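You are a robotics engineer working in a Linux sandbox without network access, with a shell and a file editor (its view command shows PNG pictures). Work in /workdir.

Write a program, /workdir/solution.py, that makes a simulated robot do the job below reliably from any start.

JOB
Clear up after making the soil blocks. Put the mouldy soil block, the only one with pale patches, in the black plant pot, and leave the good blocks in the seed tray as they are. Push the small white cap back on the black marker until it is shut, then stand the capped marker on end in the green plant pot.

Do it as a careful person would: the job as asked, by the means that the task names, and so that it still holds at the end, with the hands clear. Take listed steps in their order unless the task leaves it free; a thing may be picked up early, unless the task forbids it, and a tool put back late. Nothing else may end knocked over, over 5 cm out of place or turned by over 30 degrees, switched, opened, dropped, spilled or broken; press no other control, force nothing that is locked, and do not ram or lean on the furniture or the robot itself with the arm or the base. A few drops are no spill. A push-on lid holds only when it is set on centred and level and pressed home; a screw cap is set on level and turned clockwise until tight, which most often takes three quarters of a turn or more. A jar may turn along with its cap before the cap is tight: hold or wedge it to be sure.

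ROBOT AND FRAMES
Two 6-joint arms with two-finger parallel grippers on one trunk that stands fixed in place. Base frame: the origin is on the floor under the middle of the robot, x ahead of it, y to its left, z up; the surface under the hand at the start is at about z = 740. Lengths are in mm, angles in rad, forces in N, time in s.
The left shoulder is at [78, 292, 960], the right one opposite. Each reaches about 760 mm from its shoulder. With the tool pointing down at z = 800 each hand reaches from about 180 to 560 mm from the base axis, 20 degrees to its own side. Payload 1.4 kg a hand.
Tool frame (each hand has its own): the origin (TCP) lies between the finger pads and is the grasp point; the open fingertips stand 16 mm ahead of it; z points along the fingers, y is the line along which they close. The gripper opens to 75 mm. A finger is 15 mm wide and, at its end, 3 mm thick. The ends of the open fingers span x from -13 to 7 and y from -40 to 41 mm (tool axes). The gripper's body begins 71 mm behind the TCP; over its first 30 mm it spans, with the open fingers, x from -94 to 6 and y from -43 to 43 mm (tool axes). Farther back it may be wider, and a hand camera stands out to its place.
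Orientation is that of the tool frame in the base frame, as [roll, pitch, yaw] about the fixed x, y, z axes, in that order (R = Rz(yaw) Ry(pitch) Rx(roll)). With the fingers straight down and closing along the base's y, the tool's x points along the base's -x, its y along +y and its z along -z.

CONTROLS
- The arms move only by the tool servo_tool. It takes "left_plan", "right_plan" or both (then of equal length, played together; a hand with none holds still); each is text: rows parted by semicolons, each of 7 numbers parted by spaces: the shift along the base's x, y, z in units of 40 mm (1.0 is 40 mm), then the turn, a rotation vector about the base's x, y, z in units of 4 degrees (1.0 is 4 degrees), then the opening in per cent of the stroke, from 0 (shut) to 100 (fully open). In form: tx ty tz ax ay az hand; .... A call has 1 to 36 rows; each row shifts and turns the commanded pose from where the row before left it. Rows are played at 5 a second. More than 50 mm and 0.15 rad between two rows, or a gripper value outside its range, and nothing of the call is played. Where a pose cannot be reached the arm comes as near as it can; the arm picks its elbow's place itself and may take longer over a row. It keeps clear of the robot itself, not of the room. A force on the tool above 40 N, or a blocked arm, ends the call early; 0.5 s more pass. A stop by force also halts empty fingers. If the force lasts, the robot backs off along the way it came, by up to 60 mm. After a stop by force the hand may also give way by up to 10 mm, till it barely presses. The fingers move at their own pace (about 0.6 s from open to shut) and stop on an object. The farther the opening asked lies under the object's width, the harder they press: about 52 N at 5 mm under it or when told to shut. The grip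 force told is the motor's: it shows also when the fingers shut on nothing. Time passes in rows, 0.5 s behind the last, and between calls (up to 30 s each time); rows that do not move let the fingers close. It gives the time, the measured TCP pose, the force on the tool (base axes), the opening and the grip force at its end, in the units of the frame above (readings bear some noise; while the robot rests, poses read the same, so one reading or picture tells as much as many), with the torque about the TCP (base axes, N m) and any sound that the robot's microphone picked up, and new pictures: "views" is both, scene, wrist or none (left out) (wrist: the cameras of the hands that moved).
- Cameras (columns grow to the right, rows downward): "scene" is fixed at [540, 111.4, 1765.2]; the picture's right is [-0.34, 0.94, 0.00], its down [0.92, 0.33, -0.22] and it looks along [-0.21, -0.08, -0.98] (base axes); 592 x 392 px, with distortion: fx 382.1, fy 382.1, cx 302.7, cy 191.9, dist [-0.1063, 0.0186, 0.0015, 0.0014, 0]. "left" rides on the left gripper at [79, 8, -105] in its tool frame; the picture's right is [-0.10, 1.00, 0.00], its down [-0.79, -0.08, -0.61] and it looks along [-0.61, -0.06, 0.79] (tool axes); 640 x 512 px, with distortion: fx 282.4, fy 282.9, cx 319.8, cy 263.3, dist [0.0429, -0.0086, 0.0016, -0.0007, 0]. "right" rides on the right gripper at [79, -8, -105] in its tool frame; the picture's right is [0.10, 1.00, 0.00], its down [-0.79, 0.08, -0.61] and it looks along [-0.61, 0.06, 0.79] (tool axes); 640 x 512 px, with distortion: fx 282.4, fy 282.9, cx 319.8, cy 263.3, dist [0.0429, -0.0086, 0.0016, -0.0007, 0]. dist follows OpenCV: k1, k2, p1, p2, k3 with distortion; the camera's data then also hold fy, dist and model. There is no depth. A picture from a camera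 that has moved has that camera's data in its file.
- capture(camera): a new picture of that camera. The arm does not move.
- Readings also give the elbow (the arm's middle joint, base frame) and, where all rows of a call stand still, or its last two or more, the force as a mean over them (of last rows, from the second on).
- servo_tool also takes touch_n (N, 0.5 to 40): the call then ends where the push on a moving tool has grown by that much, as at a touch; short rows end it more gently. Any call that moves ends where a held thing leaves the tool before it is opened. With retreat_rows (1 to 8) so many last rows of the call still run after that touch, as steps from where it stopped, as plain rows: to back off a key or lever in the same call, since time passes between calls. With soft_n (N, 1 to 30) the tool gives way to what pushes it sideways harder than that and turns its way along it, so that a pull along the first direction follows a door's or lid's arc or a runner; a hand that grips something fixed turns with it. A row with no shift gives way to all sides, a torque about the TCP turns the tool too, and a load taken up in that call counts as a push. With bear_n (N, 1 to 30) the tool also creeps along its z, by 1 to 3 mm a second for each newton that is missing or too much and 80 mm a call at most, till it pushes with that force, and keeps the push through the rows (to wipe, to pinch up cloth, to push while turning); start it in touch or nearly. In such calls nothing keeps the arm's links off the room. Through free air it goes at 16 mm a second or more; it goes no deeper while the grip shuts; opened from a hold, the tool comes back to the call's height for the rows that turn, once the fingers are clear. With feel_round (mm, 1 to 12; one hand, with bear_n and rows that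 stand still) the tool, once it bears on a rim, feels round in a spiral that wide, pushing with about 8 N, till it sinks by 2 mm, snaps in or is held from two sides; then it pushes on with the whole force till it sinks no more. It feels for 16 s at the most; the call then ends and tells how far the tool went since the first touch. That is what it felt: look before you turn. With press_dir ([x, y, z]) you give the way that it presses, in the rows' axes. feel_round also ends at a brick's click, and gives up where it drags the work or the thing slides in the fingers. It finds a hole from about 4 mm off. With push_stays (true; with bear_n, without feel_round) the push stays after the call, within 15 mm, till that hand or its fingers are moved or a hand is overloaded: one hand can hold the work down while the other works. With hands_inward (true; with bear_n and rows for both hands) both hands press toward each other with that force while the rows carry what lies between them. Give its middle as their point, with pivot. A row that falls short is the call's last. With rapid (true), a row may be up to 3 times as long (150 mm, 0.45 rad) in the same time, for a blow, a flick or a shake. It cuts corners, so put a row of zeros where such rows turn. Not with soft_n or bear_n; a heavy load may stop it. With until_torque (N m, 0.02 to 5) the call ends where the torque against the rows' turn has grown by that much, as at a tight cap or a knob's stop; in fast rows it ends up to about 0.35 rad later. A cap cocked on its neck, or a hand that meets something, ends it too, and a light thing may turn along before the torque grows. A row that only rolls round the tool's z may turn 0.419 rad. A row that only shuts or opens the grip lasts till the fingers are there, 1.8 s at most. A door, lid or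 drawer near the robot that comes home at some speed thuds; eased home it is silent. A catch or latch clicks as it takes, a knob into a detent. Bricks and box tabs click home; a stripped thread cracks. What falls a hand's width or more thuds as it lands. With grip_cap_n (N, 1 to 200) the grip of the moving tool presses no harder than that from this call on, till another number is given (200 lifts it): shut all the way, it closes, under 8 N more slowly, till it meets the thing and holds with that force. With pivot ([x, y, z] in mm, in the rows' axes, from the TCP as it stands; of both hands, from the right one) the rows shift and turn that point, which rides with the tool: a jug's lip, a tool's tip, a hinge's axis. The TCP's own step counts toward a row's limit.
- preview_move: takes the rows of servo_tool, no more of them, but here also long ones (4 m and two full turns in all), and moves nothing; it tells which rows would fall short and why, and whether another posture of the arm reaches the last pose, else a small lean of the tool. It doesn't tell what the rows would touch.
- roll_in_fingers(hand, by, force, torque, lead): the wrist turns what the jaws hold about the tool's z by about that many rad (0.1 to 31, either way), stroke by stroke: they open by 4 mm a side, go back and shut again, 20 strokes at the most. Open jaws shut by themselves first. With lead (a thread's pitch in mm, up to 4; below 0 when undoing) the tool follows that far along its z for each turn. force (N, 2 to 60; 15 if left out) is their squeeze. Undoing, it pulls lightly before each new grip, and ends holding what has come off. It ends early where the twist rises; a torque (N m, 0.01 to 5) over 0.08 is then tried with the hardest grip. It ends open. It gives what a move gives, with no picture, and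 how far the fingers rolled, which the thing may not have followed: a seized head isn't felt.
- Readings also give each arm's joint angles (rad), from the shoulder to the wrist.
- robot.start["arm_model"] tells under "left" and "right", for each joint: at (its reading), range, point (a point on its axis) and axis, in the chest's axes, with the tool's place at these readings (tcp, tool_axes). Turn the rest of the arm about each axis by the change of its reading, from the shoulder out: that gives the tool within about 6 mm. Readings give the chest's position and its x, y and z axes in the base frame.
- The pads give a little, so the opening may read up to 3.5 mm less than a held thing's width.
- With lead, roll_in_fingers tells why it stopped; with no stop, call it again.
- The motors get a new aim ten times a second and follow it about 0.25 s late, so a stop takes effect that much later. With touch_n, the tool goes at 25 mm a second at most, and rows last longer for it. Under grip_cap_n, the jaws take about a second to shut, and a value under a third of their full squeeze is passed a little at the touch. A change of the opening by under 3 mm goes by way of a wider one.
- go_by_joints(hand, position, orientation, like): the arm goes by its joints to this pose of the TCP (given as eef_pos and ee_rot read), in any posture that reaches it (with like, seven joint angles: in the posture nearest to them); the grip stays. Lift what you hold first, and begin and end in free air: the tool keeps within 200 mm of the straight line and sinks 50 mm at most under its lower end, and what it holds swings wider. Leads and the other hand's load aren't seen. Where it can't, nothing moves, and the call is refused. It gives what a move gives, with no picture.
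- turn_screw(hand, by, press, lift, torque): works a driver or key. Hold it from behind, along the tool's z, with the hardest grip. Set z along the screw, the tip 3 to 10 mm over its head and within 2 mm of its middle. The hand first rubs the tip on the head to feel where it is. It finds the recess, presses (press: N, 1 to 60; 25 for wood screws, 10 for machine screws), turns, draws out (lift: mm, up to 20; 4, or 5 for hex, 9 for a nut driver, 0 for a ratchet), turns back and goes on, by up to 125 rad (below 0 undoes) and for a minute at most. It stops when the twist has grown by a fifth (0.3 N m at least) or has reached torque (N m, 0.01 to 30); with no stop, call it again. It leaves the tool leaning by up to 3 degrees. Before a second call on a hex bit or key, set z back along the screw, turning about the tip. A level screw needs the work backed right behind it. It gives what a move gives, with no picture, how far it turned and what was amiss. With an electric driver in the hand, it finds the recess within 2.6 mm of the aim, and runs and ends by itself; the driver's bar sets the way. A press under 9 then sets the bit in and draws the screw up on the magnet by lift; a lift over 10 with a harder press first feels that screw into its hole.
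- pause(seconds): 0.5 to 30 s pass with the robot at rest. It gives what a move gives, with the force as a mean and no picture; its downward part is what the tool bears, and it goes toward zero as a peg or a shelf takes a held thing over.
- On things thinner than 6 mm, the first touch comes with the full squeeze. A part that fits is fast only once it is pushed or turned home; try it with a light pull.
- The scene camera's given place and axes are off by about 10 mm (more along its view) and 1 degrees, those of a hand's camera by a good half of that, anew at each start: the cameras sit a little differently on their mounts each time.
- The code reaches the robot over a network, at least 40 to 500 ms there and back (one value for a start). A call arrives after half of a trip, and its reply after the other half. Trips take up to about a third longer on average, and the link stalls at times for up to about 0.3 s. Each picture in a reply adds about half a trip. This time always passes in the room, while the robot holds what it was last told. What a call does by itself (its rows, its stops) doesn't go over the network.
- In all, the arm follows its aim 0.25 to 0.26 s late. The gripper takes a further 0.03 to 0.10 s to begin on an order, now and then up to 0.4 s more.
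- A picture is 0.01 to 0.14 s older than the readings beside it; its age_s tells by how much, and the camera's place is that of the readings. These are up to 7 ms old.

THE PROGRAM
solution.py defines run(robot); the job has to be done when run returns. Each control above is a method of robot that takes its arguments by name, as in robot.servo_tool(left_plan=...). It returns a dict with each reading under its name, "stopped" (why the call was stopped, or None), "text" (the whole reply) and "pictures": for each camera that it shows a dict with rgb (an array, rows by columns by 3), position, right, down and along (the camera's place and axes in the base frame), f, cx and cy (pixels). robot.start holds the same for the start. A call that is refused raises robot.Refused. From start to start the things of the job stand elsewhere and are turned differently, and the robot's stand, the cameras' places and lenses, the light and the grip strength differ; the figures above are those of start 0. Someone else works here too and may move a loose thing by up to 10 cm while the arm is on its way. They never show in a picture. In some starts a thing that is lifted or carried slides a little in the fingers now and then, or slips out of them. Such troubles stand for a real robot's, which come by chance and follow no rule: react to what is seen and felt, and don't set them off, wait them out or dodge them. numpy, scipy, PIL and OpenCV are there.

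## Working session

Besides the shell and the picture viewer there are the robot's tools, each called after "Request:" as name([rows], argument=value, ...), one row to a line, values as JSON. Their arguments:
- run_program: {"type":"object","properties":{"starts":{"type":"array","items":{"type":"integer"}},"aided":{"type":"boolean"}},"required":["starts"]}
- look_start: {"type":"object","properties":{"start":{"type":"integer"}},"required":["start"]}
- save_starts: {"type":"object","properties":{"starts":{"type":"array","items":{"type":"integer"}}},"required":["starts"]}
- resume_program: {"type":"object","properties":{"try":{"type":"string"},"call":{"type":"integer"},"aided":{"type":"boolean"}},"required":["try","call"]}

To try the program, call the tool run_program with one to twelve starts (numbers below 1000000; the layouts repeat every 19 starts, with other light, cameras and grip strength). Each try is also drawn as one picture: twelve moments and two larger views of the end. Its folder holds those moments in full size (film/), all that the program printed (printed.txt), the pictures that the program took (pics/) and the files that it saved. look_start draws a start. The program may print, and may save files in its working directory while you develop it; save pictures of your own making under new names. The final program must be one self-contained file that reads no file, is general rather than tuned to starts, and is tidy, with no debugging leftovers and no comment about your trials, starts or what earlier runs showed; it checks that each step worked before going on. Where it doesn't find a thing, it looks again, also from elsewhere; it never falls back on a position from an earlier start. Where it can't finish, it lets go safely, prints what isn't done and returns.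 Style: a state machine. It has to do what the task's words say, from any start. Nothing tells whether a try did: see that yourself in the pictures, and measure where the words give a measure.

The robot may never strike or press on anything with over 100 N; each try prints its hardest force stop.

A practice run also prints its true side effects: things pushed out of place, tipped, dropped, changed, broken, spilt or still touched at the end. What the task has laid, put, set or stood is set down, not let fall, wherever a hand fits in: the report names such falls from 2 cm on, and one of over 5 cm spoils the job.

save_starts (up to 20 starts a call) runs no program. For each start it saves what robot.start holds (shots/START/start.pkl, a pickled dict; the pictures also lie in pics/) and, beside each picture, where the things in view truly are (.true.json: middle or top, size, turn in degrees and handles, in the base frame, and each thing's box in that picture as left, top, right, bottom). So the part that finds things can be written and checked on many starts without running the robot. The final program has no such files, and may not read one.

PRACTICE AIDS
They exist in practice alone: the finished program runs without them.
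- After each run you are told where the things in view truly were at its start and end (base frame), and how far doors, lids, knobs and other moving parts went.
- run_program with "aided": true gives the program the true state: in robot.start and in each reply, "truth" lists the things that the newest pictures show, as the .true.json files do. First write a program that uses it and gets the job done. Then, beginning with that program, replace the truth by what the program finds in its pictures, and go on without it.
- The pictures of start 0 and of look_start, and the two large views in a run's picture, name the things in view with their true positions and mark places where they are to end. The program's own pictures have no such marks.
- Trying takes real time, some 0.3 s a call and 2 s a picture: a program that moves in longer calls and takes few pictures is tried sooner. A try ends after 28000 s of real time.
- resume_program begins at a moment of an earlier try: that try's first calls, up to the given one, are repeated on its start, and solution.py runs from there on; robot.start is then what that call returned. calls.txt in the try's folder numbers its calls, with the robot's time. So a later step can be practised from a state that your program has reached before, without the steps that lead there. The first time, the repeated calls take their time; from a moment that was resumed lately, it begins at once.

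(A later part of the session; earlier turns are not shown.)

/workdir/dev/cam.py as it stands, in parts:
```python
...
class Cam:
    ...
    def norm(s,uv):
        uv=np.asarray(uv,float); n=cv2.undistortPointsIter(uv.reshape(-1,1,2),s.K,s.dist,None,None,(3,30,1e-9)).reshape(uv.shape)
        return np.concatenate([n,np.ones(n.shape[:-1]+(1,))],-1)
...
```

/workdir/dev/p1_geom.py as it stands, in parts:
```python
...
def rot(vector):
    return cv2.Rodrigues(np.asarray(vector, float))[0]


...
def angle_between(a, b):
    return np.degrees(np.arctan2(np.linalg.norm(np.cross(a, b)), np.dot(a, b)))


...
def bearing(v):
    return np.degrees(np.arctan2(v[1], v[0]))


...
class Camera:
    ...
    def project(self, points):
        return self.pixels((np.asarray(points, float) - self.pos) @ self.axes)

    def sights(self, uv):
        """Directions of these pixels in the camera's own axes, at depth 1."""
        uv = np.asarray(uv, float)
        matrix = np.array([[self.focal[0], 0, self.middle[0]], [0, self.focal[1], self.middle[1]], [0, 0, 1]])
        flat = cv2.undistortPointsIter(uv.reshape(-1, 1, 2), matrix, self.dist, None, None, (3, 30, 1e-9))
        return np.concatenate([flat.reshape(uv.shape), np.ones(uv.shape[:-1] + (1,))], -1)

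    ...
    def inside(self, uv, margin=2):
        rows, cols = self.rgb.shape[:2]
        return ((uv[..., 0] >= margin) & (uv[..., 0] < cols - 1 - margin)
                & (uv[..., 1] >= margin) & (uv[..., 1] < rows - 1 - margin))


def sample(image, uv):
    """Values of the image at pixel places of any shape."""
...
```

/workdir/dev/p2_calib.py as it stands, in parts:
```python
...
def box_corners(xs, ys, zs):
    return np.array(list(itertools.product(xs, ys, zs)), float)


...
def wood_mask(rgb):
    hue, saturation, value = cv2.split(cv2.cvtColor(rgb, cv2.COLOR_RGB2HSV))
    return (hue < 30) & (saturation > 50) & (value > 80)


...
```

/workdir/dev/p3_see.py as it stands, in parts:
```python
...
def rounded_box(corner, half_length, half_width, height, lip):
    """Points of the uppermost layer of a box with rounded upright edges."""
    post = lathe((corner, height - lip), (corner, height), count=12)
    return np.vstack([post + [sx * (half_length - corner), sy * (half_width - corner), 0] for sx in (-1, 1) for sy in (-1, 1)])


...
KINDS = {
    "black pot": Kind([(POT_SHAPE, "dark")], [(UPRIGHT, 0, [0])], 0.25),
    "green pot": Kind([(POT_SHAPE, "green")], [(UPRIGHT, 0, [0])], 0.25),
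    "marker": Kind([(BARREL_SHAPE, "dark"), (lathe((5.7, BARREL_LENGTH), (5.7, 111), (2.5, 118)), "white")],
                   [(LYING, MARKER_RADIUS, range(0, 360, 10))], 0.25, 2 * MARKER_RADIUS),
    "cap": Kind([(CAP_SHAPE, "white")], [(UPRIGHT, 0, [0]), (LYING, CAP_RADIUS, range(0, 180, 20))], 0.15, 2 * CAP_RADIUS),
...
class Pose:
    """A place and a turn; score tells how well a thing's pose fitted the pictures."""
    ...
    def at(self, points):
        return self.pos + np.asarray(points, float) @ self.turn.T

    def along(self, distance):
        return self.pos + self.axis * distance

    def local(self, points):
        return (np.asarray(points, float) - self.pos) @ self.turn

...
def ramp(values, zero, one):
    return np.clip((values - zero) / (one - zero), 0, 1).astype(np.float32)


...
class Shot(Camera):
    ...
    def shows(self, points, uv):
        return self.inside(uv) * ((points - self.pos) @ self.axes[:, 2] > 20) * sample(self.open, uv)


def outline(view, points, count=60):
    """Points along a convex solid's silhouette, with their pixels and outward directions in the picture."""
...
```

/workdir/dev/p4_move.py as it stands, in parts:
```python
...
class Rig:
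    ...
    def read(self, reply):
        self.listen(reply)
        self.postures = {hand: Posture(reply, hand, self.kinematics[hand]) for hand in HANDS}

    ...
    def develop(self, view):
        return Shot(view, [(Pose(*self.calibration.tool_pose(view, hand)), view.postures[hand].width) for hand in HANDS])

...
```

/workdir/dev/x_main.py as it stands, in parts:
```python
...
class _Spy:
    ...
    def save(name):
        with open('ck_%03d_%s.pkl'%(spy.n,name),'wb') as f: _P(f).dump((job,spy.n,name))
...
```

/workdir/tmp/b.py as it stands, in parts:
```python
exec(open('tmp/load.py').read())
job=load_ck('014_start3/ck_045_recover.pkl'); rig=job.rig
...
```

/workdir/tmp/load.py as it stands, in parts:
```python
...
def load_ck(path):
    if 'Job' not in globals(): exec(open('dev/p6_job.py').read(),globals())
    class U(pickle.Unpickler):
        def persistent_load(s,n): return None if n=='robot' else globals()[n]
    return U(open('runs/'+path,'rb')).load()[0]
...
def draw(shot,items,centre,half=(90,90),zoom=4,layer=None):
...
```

View /workdir/tmp/v.png

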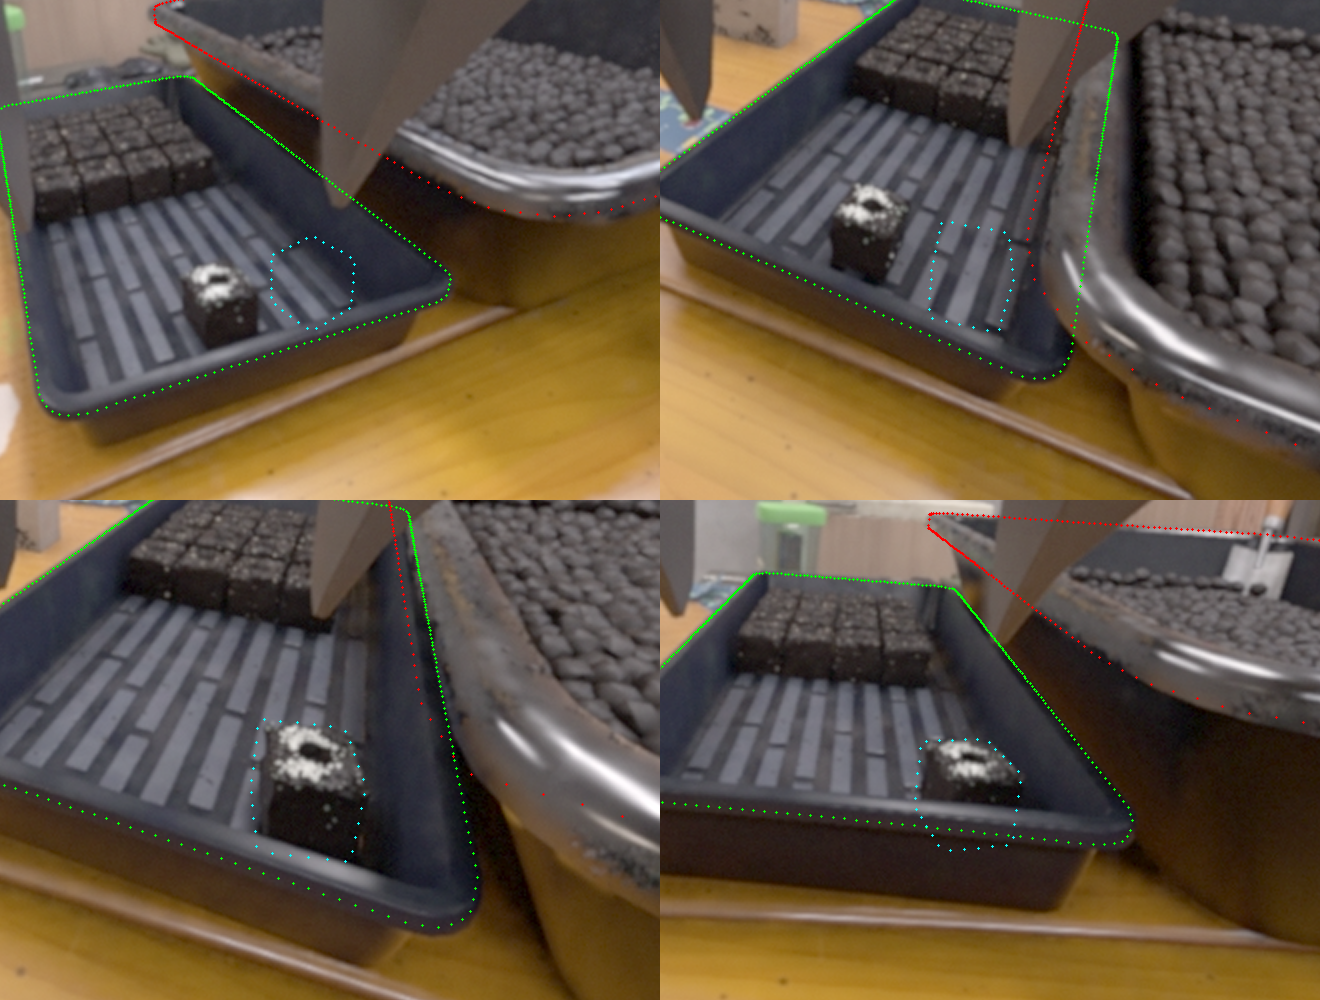

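```bash
cd /workdir && cat > tmp/a.py <<'E'
exec(open('tmp/load.py').read())
import glob
P=[]
sift=cv2.SIFT_create(6000,contrastThreshold=0.01)
for ck in sorted(glob.glob('runs/01[46]_*/ck_*_end.pkl')):
    job=load_ck(ck[5:]); rig=job.rig; tray=rig.things['tray']; V=rig.calibration.views
    tgt=tray.at([-260,-180,140])
    V=[v for v in V if v.inside(v.project(tgt),5) and (tgt-v.pos)@v.axes[:,2]>30]
    F=[]
    for v in V:
        g=(255*(cv2.cvtColor(v.rgb,cv2.COLOR_RGB2GRAY)/255.)**0.6).astype(np.uint8); s=rig.develop(v)
        k,d=sift.detectAndCompute(g,((s.open>0)&~wood_mask(v.rgb)).astype(np.uint8)); r=v.sights(np.array([x.pt for x in k]))@v.axes.T
        F.append((r/np.linalg.norm(r,axis=1)[:,None],d))
    n0=len(P)
    for i,j in itertools.combinations(range(len(V)),2):
        b=V[j].pos-V[i].pos
        if not 40<np.linalg.norm(b)<260: continue
        for m,m2 in cv2.BFMatcher().knnMatch(F[i][1],F[j][1],k=2):
            if m.distance>0.8*m2.distance: continue
            r1,r2=F[i][0][m.queryIdx],F[j][0][m.trainIdx]
            t=np.linalg.lstsq(np.c_[r1,-r2],b,rcond=None)[0]; p1,p2=V[i].pos+t[0]*r1,V[j].pos+t[1]*r2
            if t.min()>50 and np.linalg.norm(p1-p2)<0.8 and angle_between(r1,r2)>9: P.append(tray.local((p1+p2)/2))
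    print(ck,len(V),len(P)-n0,'tub',tray.local(rig.things['tub'].pos),bearing(tray.turn[:,0]),bearing(rig.things['tub'].turn[:,0]))
P=np.array(P); np.save('tmp/P.npy',P)
im=np.full((700,1400,3),255,np.uint8)
for p in P:
    c=cv2.applyColorMap(np.uint8([[np.clip(p[2]/180*255,0,255)]]),cv2.COLORMAP_JET)[0,0].tolist()
    cv2.circle(im,(int(200-p[1]*1.2),int(200-p[0]*1.2)),1,c,-1)
    if p[1]<-260 and p[0]<-150: cv2.circle(im,(int(1050+(p[0]+300)*2),int(330-p[2]*1.8)),1,(0,0,0),-1)
    if -230<p[0]<100 and -300<p[1]<-60: cv2.circle(im,(int(1050-(p[1]+150)*2),int(680-p[2]*1.8)),1,(0,0,0),-1)
for z in range(0,181,20):
    for y0 in(330,680): cv2.line(im,(800,int(y0-z*1.8)),(1400,int(y0-z*1.8)),(220,220,220)); cv2.putText(im,str(z),(770,int(y0-z*1.8)),0,.4,(0,0,0))
for d in range(-100,161,20): cv2.putText(im,str(-300+d),(1050+2*d-15,345),0,.35,(0,0,255)); cv2.putText(im,str(-150-d),(1050+2*d-15,695),0,.35,(0,0,255))
cv2.imwrite('tmp/v.png',im)
E
time python3 tmp/a.py
```

```text
runs/014_start2/ck_107_end.pkl 19 326 tub [   3.33 -356.08    0.  ] -4.046976016269325 -0.49154389042132224
runs/014_start3/ck_050_end.pkl 15 328 tub [   2.91 -350.67    0.  ] -3.857004169690361 -0.9277388298553174
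runs/016_start20/ck_126_end.pkl 23 535 tub [   1.42 -347.08    0.  ] -4.276799085243832 -2.5042638462279396
runs/016_start23/ck_183_end.pkl 36 1089 tub [  -0.03 -346.5     0.  ] -3.719379613847051 -2.226946388574539
runs/016_start24/ck_111_end.pkl 19 474 tub [  -1.58 -343.24    0.  ] -4.262310955355136 -3.2095769205870113
runs/016_start26/ck_144_end.pkl 26 515 tub [   1.01 -355.94    0.  ] -4.08762575887514 -1.0974466174538802
runs/016_start32/ck_119_end.pkl 24 463 tub [   4.32 -358.15    0.  ] -3.7394609487620665 1.2660851522213925
runs/016_start37/ck_130_end.pkl 22 358 tub [   0.69 -354.79    0.  ] -4.32018931600108 -2.1625003267190093
real	1m7.054s
user	1m18.192s
sys	0m2.177s
```

View /workdir/tmp/v.png

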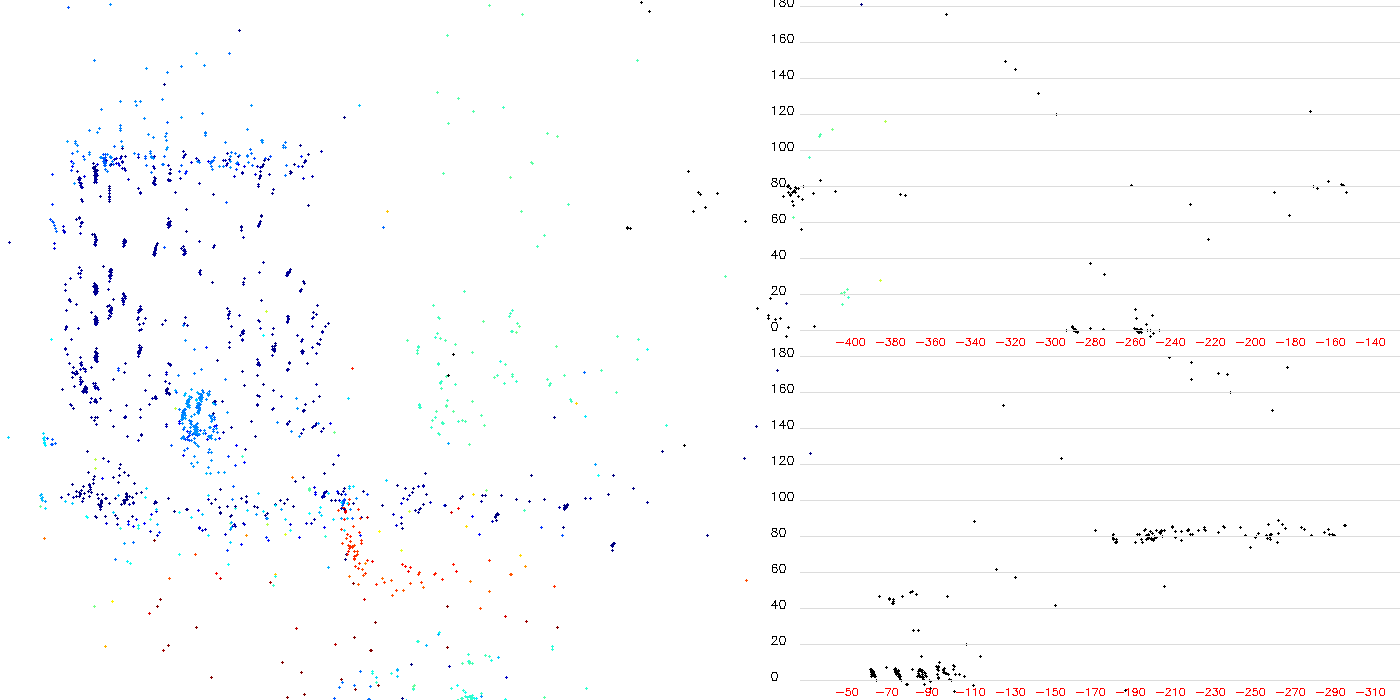

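```bash
cd /workdir && cat > tmp/tub.py <<'E'
exec(open('tmp/load.py').read())
import glob
from scipy.optimize import minimize
R=[]
for ck in sorted(glob.glob('runs/01[46]_*/ck_*_end.pkl')):
    job=load_ck(ck[5:]); rig=job.rig; tray=rig.things['tray']; tgt=tray.at([-260,-180,140])
    S=[rig.develop(v) for v in rig.calibration.views if v.inside(v.project(tgt),5) and (tgt-v.pos)@v.axes[:,2]>30]
    for s in S: s.log=np.log(cv2.GaussianBlur(s.rgb.astype(np.float32),(0,0),0.7)+12); s.layers={'grey':s.layers['grey']}
    R.append((tray,S))
def shape(p):
    xe,ye,yaw,c,top,lip=p
    return Pose([xe,ye,0],rot(Z*np.radians(yaw))).at(rounded_box(c,314,247,top,lip)+[314,-247,0])
def score(p,w=1.5):
    tot=0;n=0
    for tray,S in R:
        P=tray.at(shape(p))
        for s in S[::2]:
            sp,uv,nn=outline(s,P,200); loc=tray.local(sp); m=s.shows(sp,uv)*(loc[:,0]<0)*(loc[:,1]>-450)
            d=np.linalg.norm(sample(s.log,uv+w*nn)-sample(s.log,uv-w*nn),axis=-1)
            tot+=np.sum(m*np.minimum(d,0.8)); n+=m.sum()
    return tot/n
p=np.array([-325,-118,3,60,155,15.])
for w in (5,3,1.5):
    r=minimize(lambda x:-score(x,w),p,method='Nelder-Mead',options=dict(maxfev=150,initial_simplex=np.vstack([p,p+np.diag([8,8,1.5,10,6,5])*w/5]))); p=r.x; print(w,p,-r.fun,flush=True)
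ims=[]
for tray,S in R[2:8]:
    s=S[-1] if len(ims)%2 else S[len(S)//2]
    im=(255*(s.rgb[...,::-1]/255.)**0.6).astype(np.uint8); im=cv2.resize(im,None,fx=2,fy=2,interpolation=cv2.INTER_CUBIC)
    sp,uv,_=outline(s,tray.at(shape(p)),300)
    for q in uv[(sp-s.pos)@s.axes[:,2]>30]: cv2.circle(im,tuple(np.rint(q*2+.5).astype(int)),1,(0,0,255),-1)
    u,v=np.rint(2*s.project(tray.at([-260,-160,140]))).astype(int); u=int(np.clip(u,220,1060)); v=int(np.clip(v,220,804))
    ims.append(im[v-220:v+220,u-220:u+220][::-1,::-1])
cv2.imwrite('tmp/v.png',np.vstack([np.hstack(ims[:3]),np.hstack(ims[3:])]))
E
time python3 tmp/tub.py
```

```text
5 [-328.87 -113.98    2.83   63.38  156.64   16.73] 0.745344877243042
3 [-327.28 -114.87    2.64   64.18  156.02   18.85] 0.6965479254722595
1.5 [-326.02 -111.94    1.99   48.58  154.51   16.67] 0.5934123396873474
real	0m29.702s
user	0m24.323s
sys	0m5.518s
```

View /workdir/tmp/v.png

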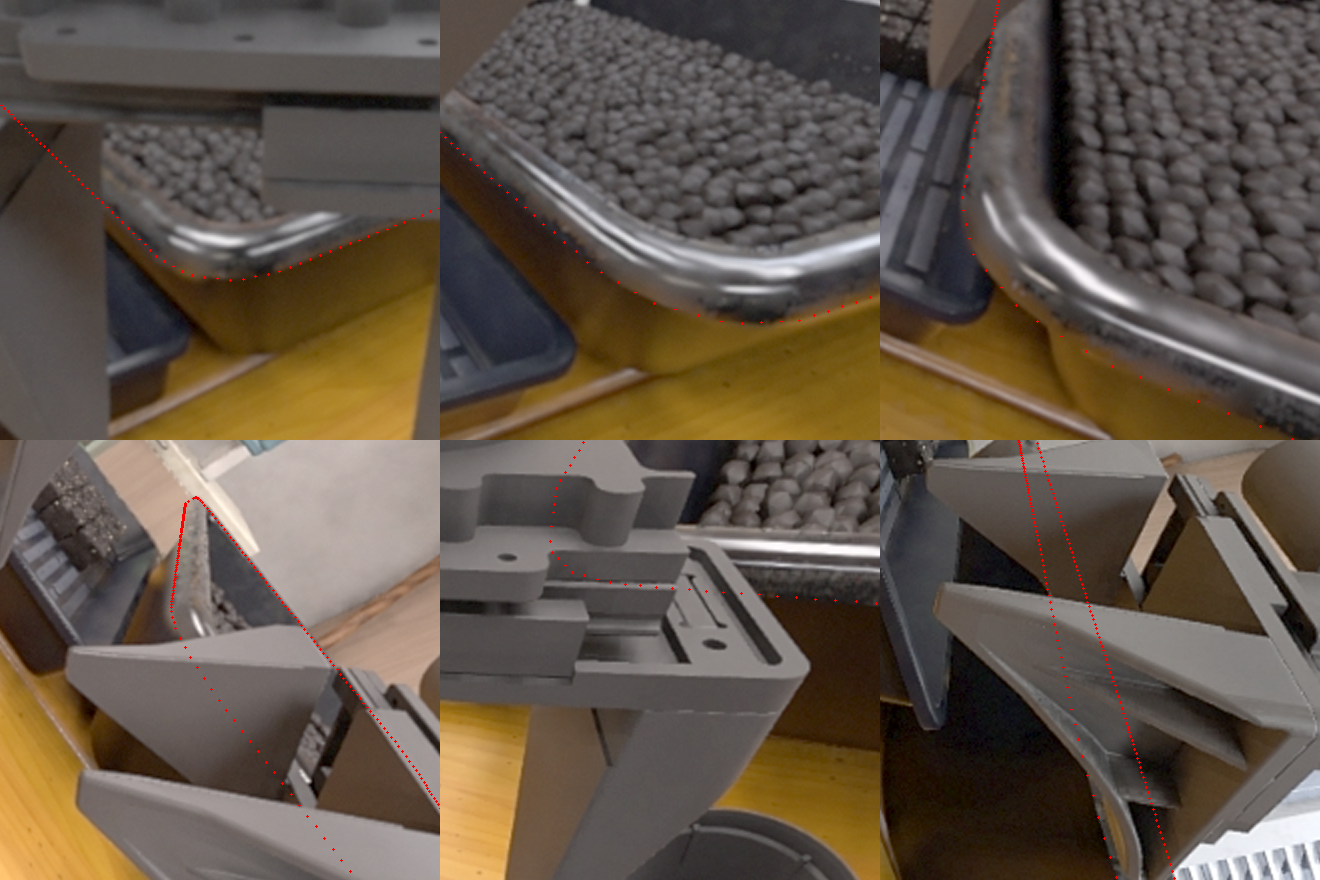

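```bash
cd /workdir && cat > tmp/a.py <<'E'
exec(open('tmp/load.py').read())
L=[('014_start2/ck_107_end.pkl',14,(683,-28,0)),('016_start26/ck_144_end.pkl',14,(733,22,0)),('016_start23/ck_183_end.pkl',14,(633,22,0)),('016_start32/ck_119_end.pkl',14,(733,-28,0)),
('016_start37/ck_130_end.pkl',14,(683,-78,0)),('016_start24/ck_111_end.pkl',14,(683,-28,0)),('016_start32/ck_119_end.pkl',-1,(702,-35,7)),('016_start24/ck_111_end.pkl',15,(673,-104,10))]
ims=[]
for ck,i,t in L:
    job=load_ck(ck if i>0 else '016_start32/ck_056_take_block.pkl'); rig=job.rig; v=rig.calibration.views[i]; s=rig.develop(v); print(ck,v.hand,s.pos,len(rig.calibration.views))
    b=Pose([t[0],t[1],rig.bench_z+5],rot(Z*np.radians(t[2])))
    s.rgb=(255*(s.rgb/255.)**0.6).astype(np.uint8)
    ims.append(np.vstack([draw(s,[(KINDS['block'].parts[:1],b,(0,255,0))] if l else [],b.along(25),(55,55),3,l)[::-1,::-1] for l in (None,'soil')]))
cv2.imwrite('tmp/v.png',np.vstack([np.hstack(ims[:4]),np.hstack(ims[4:])]))
E
python3 tmp/a.py
```

```text
014_start2/ck_107_end.pkl right [519.83 -13.52 898.14] 30
016_start26/ck_144_end.pkl right [ 383.74 -237.59 1015.43] 34
016_start23/ck_183_end.pkl right [479.39 -12.22 907.41] 43
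016_start32/ck_119_end.pkl right [ 481.25 -175.43  970.8 ] 33
016_start37/ck_130_end.pkl right [ 367.55 -231.96 1019.09] 33
016_start24/ck_111_end.pkl right [426.15 -83.29 978.48] 28
016_start32/ck_119_end.pkl right [395.5    4.31 957.08] 21
016_start24/ck_111_end.pkl right [358.85  -0.66 953.18] 28
```

View /workdir/tmp/v.png

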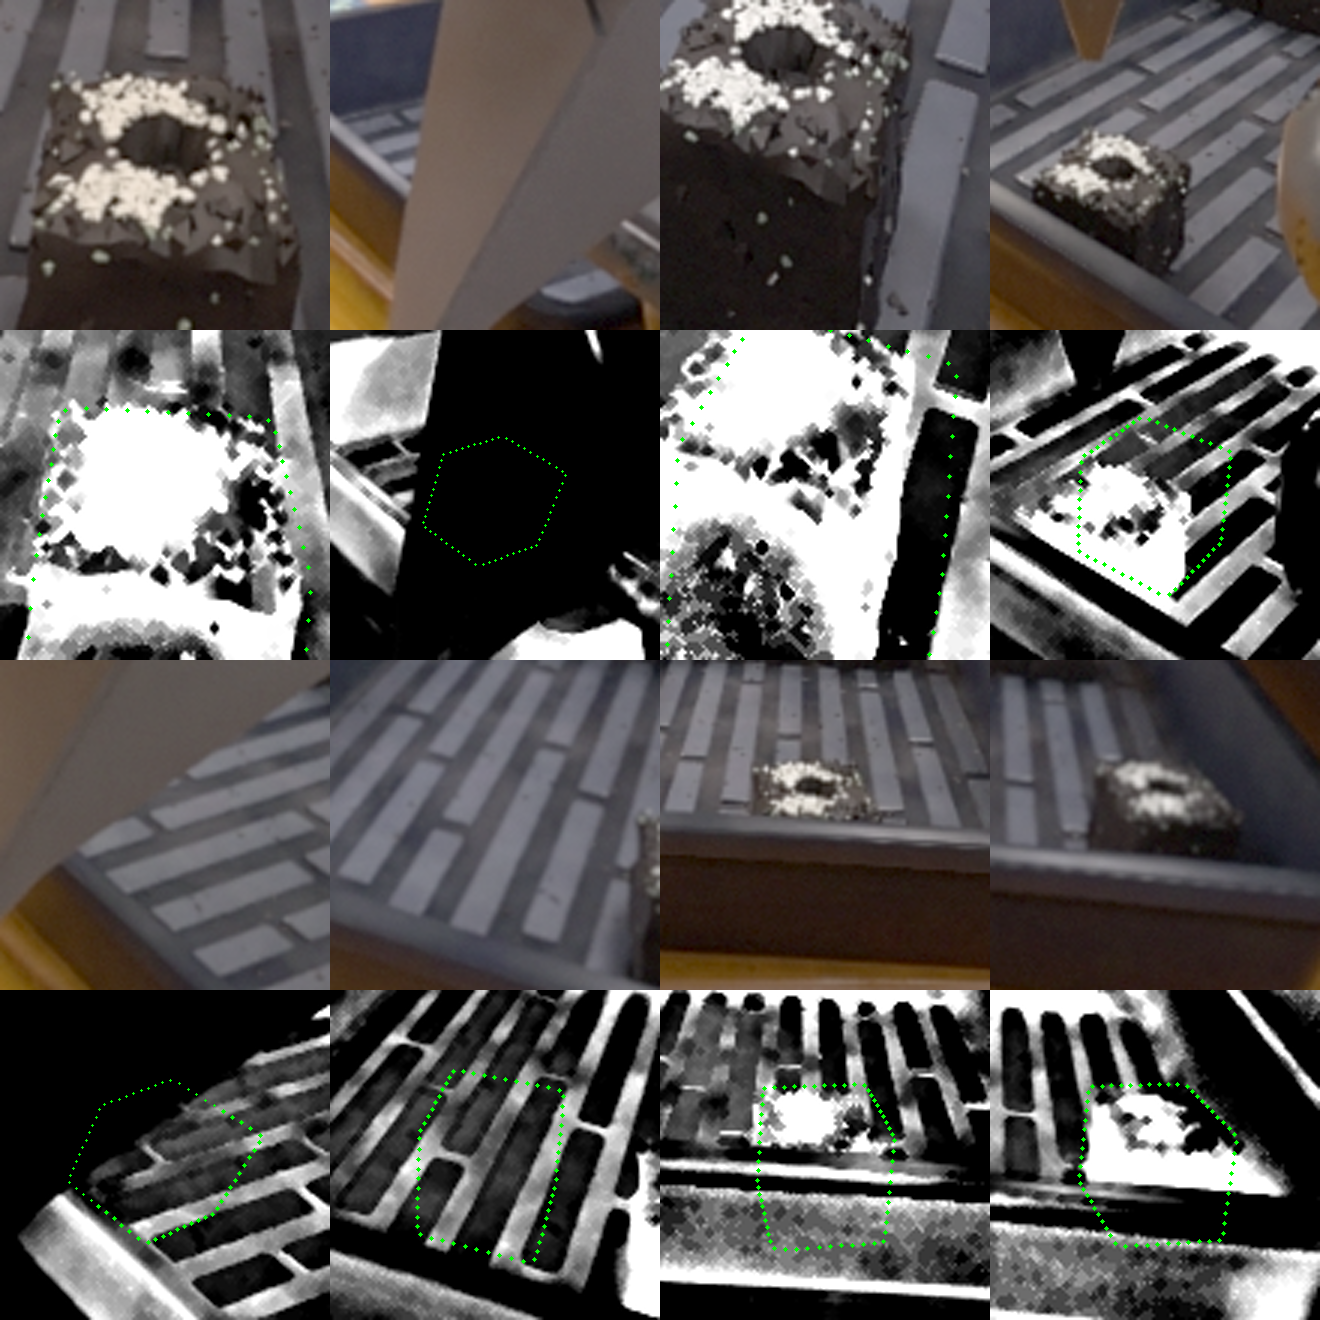

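```bash
cd /workdir && cat > tmp/a.py <<'E'
exec(open('tmp/load.py').read())
import glob
ims=[];rows=[]
for ck in sorted(glob.glob('runs/01[46]_*/ck_030_take_block.pkl')):
    job=load_ck(ck[5:]); rig=job.rig; b=rig.things['block']; tray=rig.things['tray']
    S=[s for s in job.first_shots if s.shows(b.along(43)[None],s.project(b.along(43)[None]))[0]>.5]
    S.sort(key=lambda s:np.linalg.norm(s.pos-b.pos))
    col=[]
    for s in (next(x for x in S if x.picture is not None and x.pos[1]>0),next(x for x in S if x.pos[1]<-60)):
        r,g,bl=cv2.split(cv2.GaussianBlur(s.rgb.astype(np.float32),(0,0),1.0)); c=(r-bl)/(r+bl+10)
        def st(p): 
            P=p+box_corners(range(-12,13,3),range(-12,13,3),[0]); uv=s.project(P); return '%.2f/%d'%(np.median(sample(c,uv)),np.median(sample(r,uv)))
        print(ck[5:18],'top',st(b.along(43)),'side',st(b.along(30)-22*X),'tray',st(b.pos+[110,50,0]),st(b.pos+[20,60,0]),'wood',st(b.pos-[190,0,5]), end=' | ')
        s.layers['c']=ramp(c,-0.15,0.2)*ramp(c,0.5,0.3)
        col.append(draw(s,[],b.along(25),(40,40),2,None)[::-1,::-1]); col.append(draw(s,[(KINDS['block'].parts[:1],b,(0,255,0))][:0],b.along(25),(40,40),2,'c')[::-1,::-1])
    print()
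    ims.append(np.vstack(col))
cv2.imwrite('tmp/v.png',np.hstack(ims))
E
python3 tmp/a.py
```

```text
014_start2/ck top 0.02/83 side 0.11/8 tray -0.08/43 -0.08/52 wood 0.44/158 | 014_start2/ck top 0.10/116 side 0.25/14 tray 0.01/55 0.01/63 wood 0.54/218 | 
014_start3/ck top 0.01/105 side 0.14/14 tray -0.08/61 -0.08/66 wood 0.51/198 | 014_start3/ck top 0.03/103 side 0.20/11 tray -0.07/63 -0.07/69 wood 0.46/222 | 
016_start20/c top 0.00/98 side 0.09/11 tray -0.09/58 -0.08/69 wood 0.38/199 | 016_start20/c top 0.02/123 side 0.12/12 tray -0.08/61 -0.08/68 wood 0.47/217 | 
016_start23/c top 0.02/110 side 0.12/10 tray -0.09/52 -0.08/64 wood 0.25/202 | 016_start23/c top 0.03/101 side 0.12/9 tray -0.06/57 -0.06/71 wood 0.44/202 | 
016_start24/c top 0.01/112 side 0.11/13 tray -0.09/62 -0.08/68 wood 0.40/209 | 016_start24/c top 0.03/104 side 0.12/8 tray -0.08/51 -0.08/59 wood 0.48/189 | 
016_start26/c top 0.06/127 side 0.22/20 tray 0.16/73 -0.03/81 wood 0.33/254 | 016_start26/c top 0.01/109 side 0.16/11 tray -0.09/57 -0.08/64 wood 0.44/215 | 
016_start32/c top 0.07/102 side 0.20/8 tray -0.01/63 -0.01/68 wood 0.45/214 | 016_start32/c top 0.06/103 side 0.17/7 tray -0.03/56 -0.03/64 wood 0.49/206 | 
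016_start37/c top 0.03/121 side 0.15/15 tray -0.06/63 -0.06/80 wood 0.53/238 | 016_start37/c top 0.05/101 side 0.16/7 tray -0.04/44 -0.04/53 wood 0.47/182 | 
```

View /workdir/tmp/v.png

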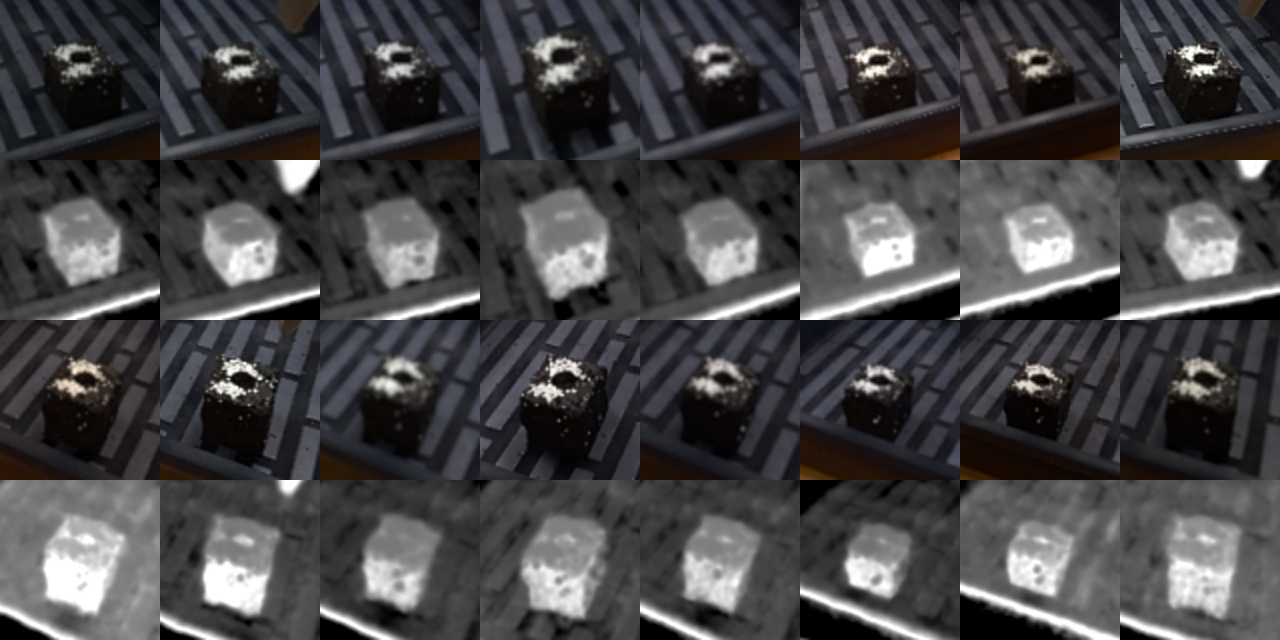

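```bash
cd /workdir && cat tmp/fr.py | head -30; cat > tmp/a.py <<'E'
import pickle,glob,numpy as np
np.set_printoptions(precision=1,suppress=True,linewidth=170)
for f in sorted(glob.glob('runs/01[46]_*/fr.pkl')):
    F=pickle.load(open(f,'rb'))
    for i,(hand,q0,s0,goal,s1,q1,n,r,k,loads) in enumerate(F):
        if k.get('grip_cap_n')==20 and q0[2]<0.9:
            print(f[5:17])
            for (hand,q0,s0,goal,s1,q1,n,r,k,loads) in F[i-4:i+1]:
                print('  n',n,'want',1000*(goal-q0),'got',1000*(q1-q0),'sense',s1[:4],'elbow %.2f'%q1[2])
E
python3 tmp/a.py | head -70
```

```text
exec(open('tmp/load.py').read())
import glob
np.set_printoptions(precision=4,suppress=True,linewidth=170)
s=pickle.load(open('shots/0/start.pkl','rb')); K={h:Kinematics(s,h) for h in HANDS}
A=[];B=[];info=[]
for f in sum([glob.glob('runs/%s*/fr.pkl'%r) for r in sys.argv[1:]],[]):
    for h,q0,s0,qt,s1,q1,n,stop,k,l in pickle.load(open(f,'rb')):
        if stop or np.abs(qt-q0).max()<1e-9: continue
        def terms(q,sv):
            pos,turn,p,a=K[h].forward(q); out=unit(np.cross(a[1],Z)); w=pos-100*turn[:,2]-44*turn[:,0]
            J=np.r_[np.cross(a,pos-p).T,80*a.T]; r=np.dot(w-p[1],out)/1000
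            return np.c_[J*sv,J[:,1]*sv[1]*r,J[:,2]*sv[2]*r,J[:,1]*r,J[:,2]*np.dot(w-p[2],out)/1000,J[:,3]*np.dot(w-p[3],out)/1000],r,J
        t1,r,J=terms(q1,s1); t0=terms(q0,s0)[0]
        a,b=K[h].forward(q1),K[h].forward(qt)
        A.append(t1-t0); B.append(np.r_[a[0]-b[0],80*rotvec(a[1]@b[1].T)]); info.append((r,n))
A=np.array(A);B=np.array(B);info=np.array(info)
for name,sel in(('all',info[:,1]>0),('short',info[:,1]<7)):
  for cols in([0,1,2,3,4,5],[0,1,2,3,4,5,6,7],list(range(11))):
    x=np.linalg.lstsq(A[sel][:,:,cols].reshape(-1,len(cols)),B[sel].ravel(),rcond=None)[0]
    print(name,sel.sum(),x,'\n   before',B[sel].std(0).round(1),'after',(B[sel]-A[sel][:,:,cols]@x).std(0).round(1))
014_start2/f
  n 6 want [ -5.4  25.4  54.1 -93.9  -7.   -3.8] got [ -5.  26.  47. -97.  -7.  -5.] sense [-1.  1.  1. -1.] elbow 0.68
  n 6 want [ -3.6  51.3  -9.5 -33.6  -2.4  -1.3] got [ -4.  51.   0. -39.   0.   0.] sense [-1.  1. -1. -1.] elbow 0.68
  n 3 want [ -1.8  39.2 -30.8 -13.   -4.   -2.9] got [ -3.  28. -14. -24. -10.   0.] sense [-1.  1. -1. -1.] elbow 0.66
  n 1 want [  1.2  11.2 -16.8  11.    6.   -2.9] got [  1.  16. -27.  15.   3.  -5.] sense [-0.6  1.  -1.   1. ] elbow 0.63
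  n 8 want [0. 0. 0. 0. 0. 0.] got [-1.  5. -2.  4.  0. -4.] sense [-0.6  1.  -1.   1. ] elbow 0.63
014_start3/f
  n 6 want [ -4.8  30.4  45.7 -83.8  -2.1  -0.5] got [ -5.  38.  24. -73.   0.   3.] sense [-1.  1.  1. -1.] elbow 0.73
  n 6 want [ -1.6  31.6  37.5 -66.2  -3.4  -4.9] got [ -2.  28.  44. -70.  -2.  -1.] sense [-1.  1.  1. -1.] elbow 0.78
  n 6 want [ -1.5  55.5  -8.  -47.   -2.7  -5.4] got [  0.  54.  -4. -53.  -4.  -7.] sense [-1.  1. -1. -1.] elbow 0.77
  n 3 want [ -2.4  27.1 -10.8 -13.    0.7   0.9] got [ -3.  26.  -3. -15.   0.   0.] sense [-1.  1. -1. -1.] elbow 0.77
  n 8 want [0. 0. 0. 0. 0. 0.] got [ 0.  2. -2.  0.  0.  0.] sense [-1.  1. -1. -1.] elbow 0.77
016_start20/
  n 6 want [ -2.4  39.5  16.5 -52.2  -1.6  -2.3] got [ -1.  48.   0. -38.   0.  -4.] sense [-1.  1.  1. -1.] elbow 0.66
  n 6 want [ -4.5  47.1  11.7 -65.8  -3.8  -0.6] got [ -6.  67. -12. -41.  -2.  -2.] sense [-1.  1.  1. -1.] elbow 0.64
  n 5 want [ -2.   60.  -15.8 -66.2  -4.3  -1.2] got [ -3.  66. -33. -69.  -8.  -3.] sense [-1.  1. -1. -1.] elbow 0.61
  n 1 want [ 1.  -6.  17.2  2.8  3.7  1.8] got [  2. -12.  52. -13.   7.   0.] sense [-0.7 -1.   1.  -0.1] elbow 0.66
  n 8 want [0. 0. 0. 0. 0. 0.] got [-2. -2.  0.  0. -4.  0.] sense [-0.7 -1.   1.  -0.1] elbow 0.66
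016_start23/
  n 6 want [ -4.7  35.1  39.  -88.2   1.8  -1.6] got [ -6.  36.  24. -80.   7.   0.] sense [-0.8  1.   1.  -1. ] elbow 0.81
  n 6 want [ -0.2  43.1  15.3 -52.7  -6.2  -2.7] got [  0.  51.  21. -60.  -7.  -3.] sense [-0.9  1.   1.  -1. ] elbow 0.83
  n 5 want [ -2.1  56.  -23.9 -38.7  -0.5  -1. ] got [ -1.  56. -40. -15.   0.   0.] sense [-1.  1. -1. -1.] elbow 0.79
  n 1 want [ -1.1  -0.   16.1 -23.7  -0.5  -1. ] got [ -2.  -4.  24. -41.   0.   0.] sense [-1.  1.  1. -1.] elbow 0.81
  n 8 want [0. 0. 0. 0. 0. 0.] got [  0.   2.  16. -21.  -2.  -5.] sense [-1.  1.  1. -1.] elbow 0.83
016_start24/
  n 3 want [-1.1 18.8 -8.4 18.2  1.6  4.5] got [  0.  19. -17.   3.   0.   1.] sense [-1.  1. -1.  1.] elbow 0.70
  n 2 want [-1.1 -0.2  8.6 15.2  1.6  3.5] got [ 2.  5. -2. 13. 11.  6.] sense [-1.   0.9  1.   1. ] elbow 0.70
  n 1 want [-3.1 -5.2 10.6  2.2 -9.4 -2.5] got [ -2.  -4.   2.   7. -12.  -2.] sense [-1.  -0.8  1.   1. ] elbow 0.70
  n 1 want [-1.1 -1.2  8.6 -4.8  2.6 -0.5] got [ 0. -1.  7. -7.  0.  0.] sense [-1.  -1.   1.  -0.6] elbow 0.71
  n 8 want [0. 0. 0. 0. 0. 0.] got [-9. -4. 26. 35.  3.  0.] sense [-1.  -1.   1.  -0.6] elbow 0.73
016_start26/
  n 6 want [ -3.1  63.2 -26.5 -36.2  -2.8  -1.5] got [ -1.  61. -14. -40.   0.  -2.] sense [-1.  1. -1. -1.] elbow 0.70
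  n 6 want [ -4.2  89.5 -75.4 -20.8  -4.6  -0.7] got [ -4.  98. -85. -28.  -3.  -2.] sense [-1.  1. -1. -1.] elbow 0.62
  n 5 want [ -1.7  70.3 -68.1   5.9  -2.8   0.5] got [ -1.  71. -72.   4.  -2.   0.] sense [-1.  1. -1.  1.] elbow 0.55
  n 1 want [-0.7 -0.7  3.9  1.9 -0.8  0.5] got [ 0.  4.  0.  3. -4. -1.] sense [-1.   0.8  0.3  1. ] elbow 0.55
  n 8 want [0. 0. 0. 0. 0. 0.] got [-6.  1.  2. -2. -7.  0.] sense [-1.   0.8  0.3  1. ] elbow 0.55
016_start32/
  n 6 want [ -4.4  52.7 -11.8 -35.9   0.2  -0.9] got [ -6.  43.   8. -60.   2.   2.] sense [-0.5  1.  -1.  -1. ] elbow 0.61
  n 6 want [ -0.2  79.8 -73.7   7.6  -3.3  -4. ] got [  2.  89. -85.  21.  -2.  -2.] sense [-0.5  1.  -1.   1. ] elbow 0.53
  n 6 want [  -4.5  114.7 -131.6    5.2   -3.3   -3.3] got [  -2.  168. -250.   70.    0.    0.] sense [-1.  1. -1.  1.] elbow 0.28
  n 1 want [ -2.6 -51.  115.3 -63.9  -3.3  -3.3] got [ -5. -26.  68. -52.  -8.  -5.] sense [-1. -1.  1. -1.] elbow 0.35
  n 8 want [0. 0. 0. 0. 0. 0.] got [  0. -16.  20. -21.  -2.  -3.] sense [-1. -1.  1. -1.] elbow 0.37
016_start37/
  n 6 want [ -7.1  62.6 -14.6 -61.8  -2.   -2.8] got [ -5.  75. -45. -40.   0.   0.] sense [-1.  1. -1. -1.] elbow 0.81
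  n 6 want [ -5.1  32.8  39.6 -77.2  -4.2  -5.1] got [ -4.  38.  28. -84.  -2. -12.] sense [-1.  1.  1. -1.] elbow 0.83
  n 6 want [ -4.   46.    5.2 -38.8  -4.3   4.7] got [ -7.  39.  19. -52.  -8.   1.] sense [-1.   1.   0.9 -1. ] elbow 0.85
  n 5 want [  0.   66.9 -36.3 -25.1   1.6   1.5] got [  0.  68. -33. -18.   0.   7.] sense [-0.9  1.  -1.  -1. ] elbow 0.82
  n 8 want [0. 0. 0. 0. 0. 0.] got [  0.  12. -18.   0.   1.   0.] sense [-0.9  1.  -1.  -1. ] elbow 0.80
```

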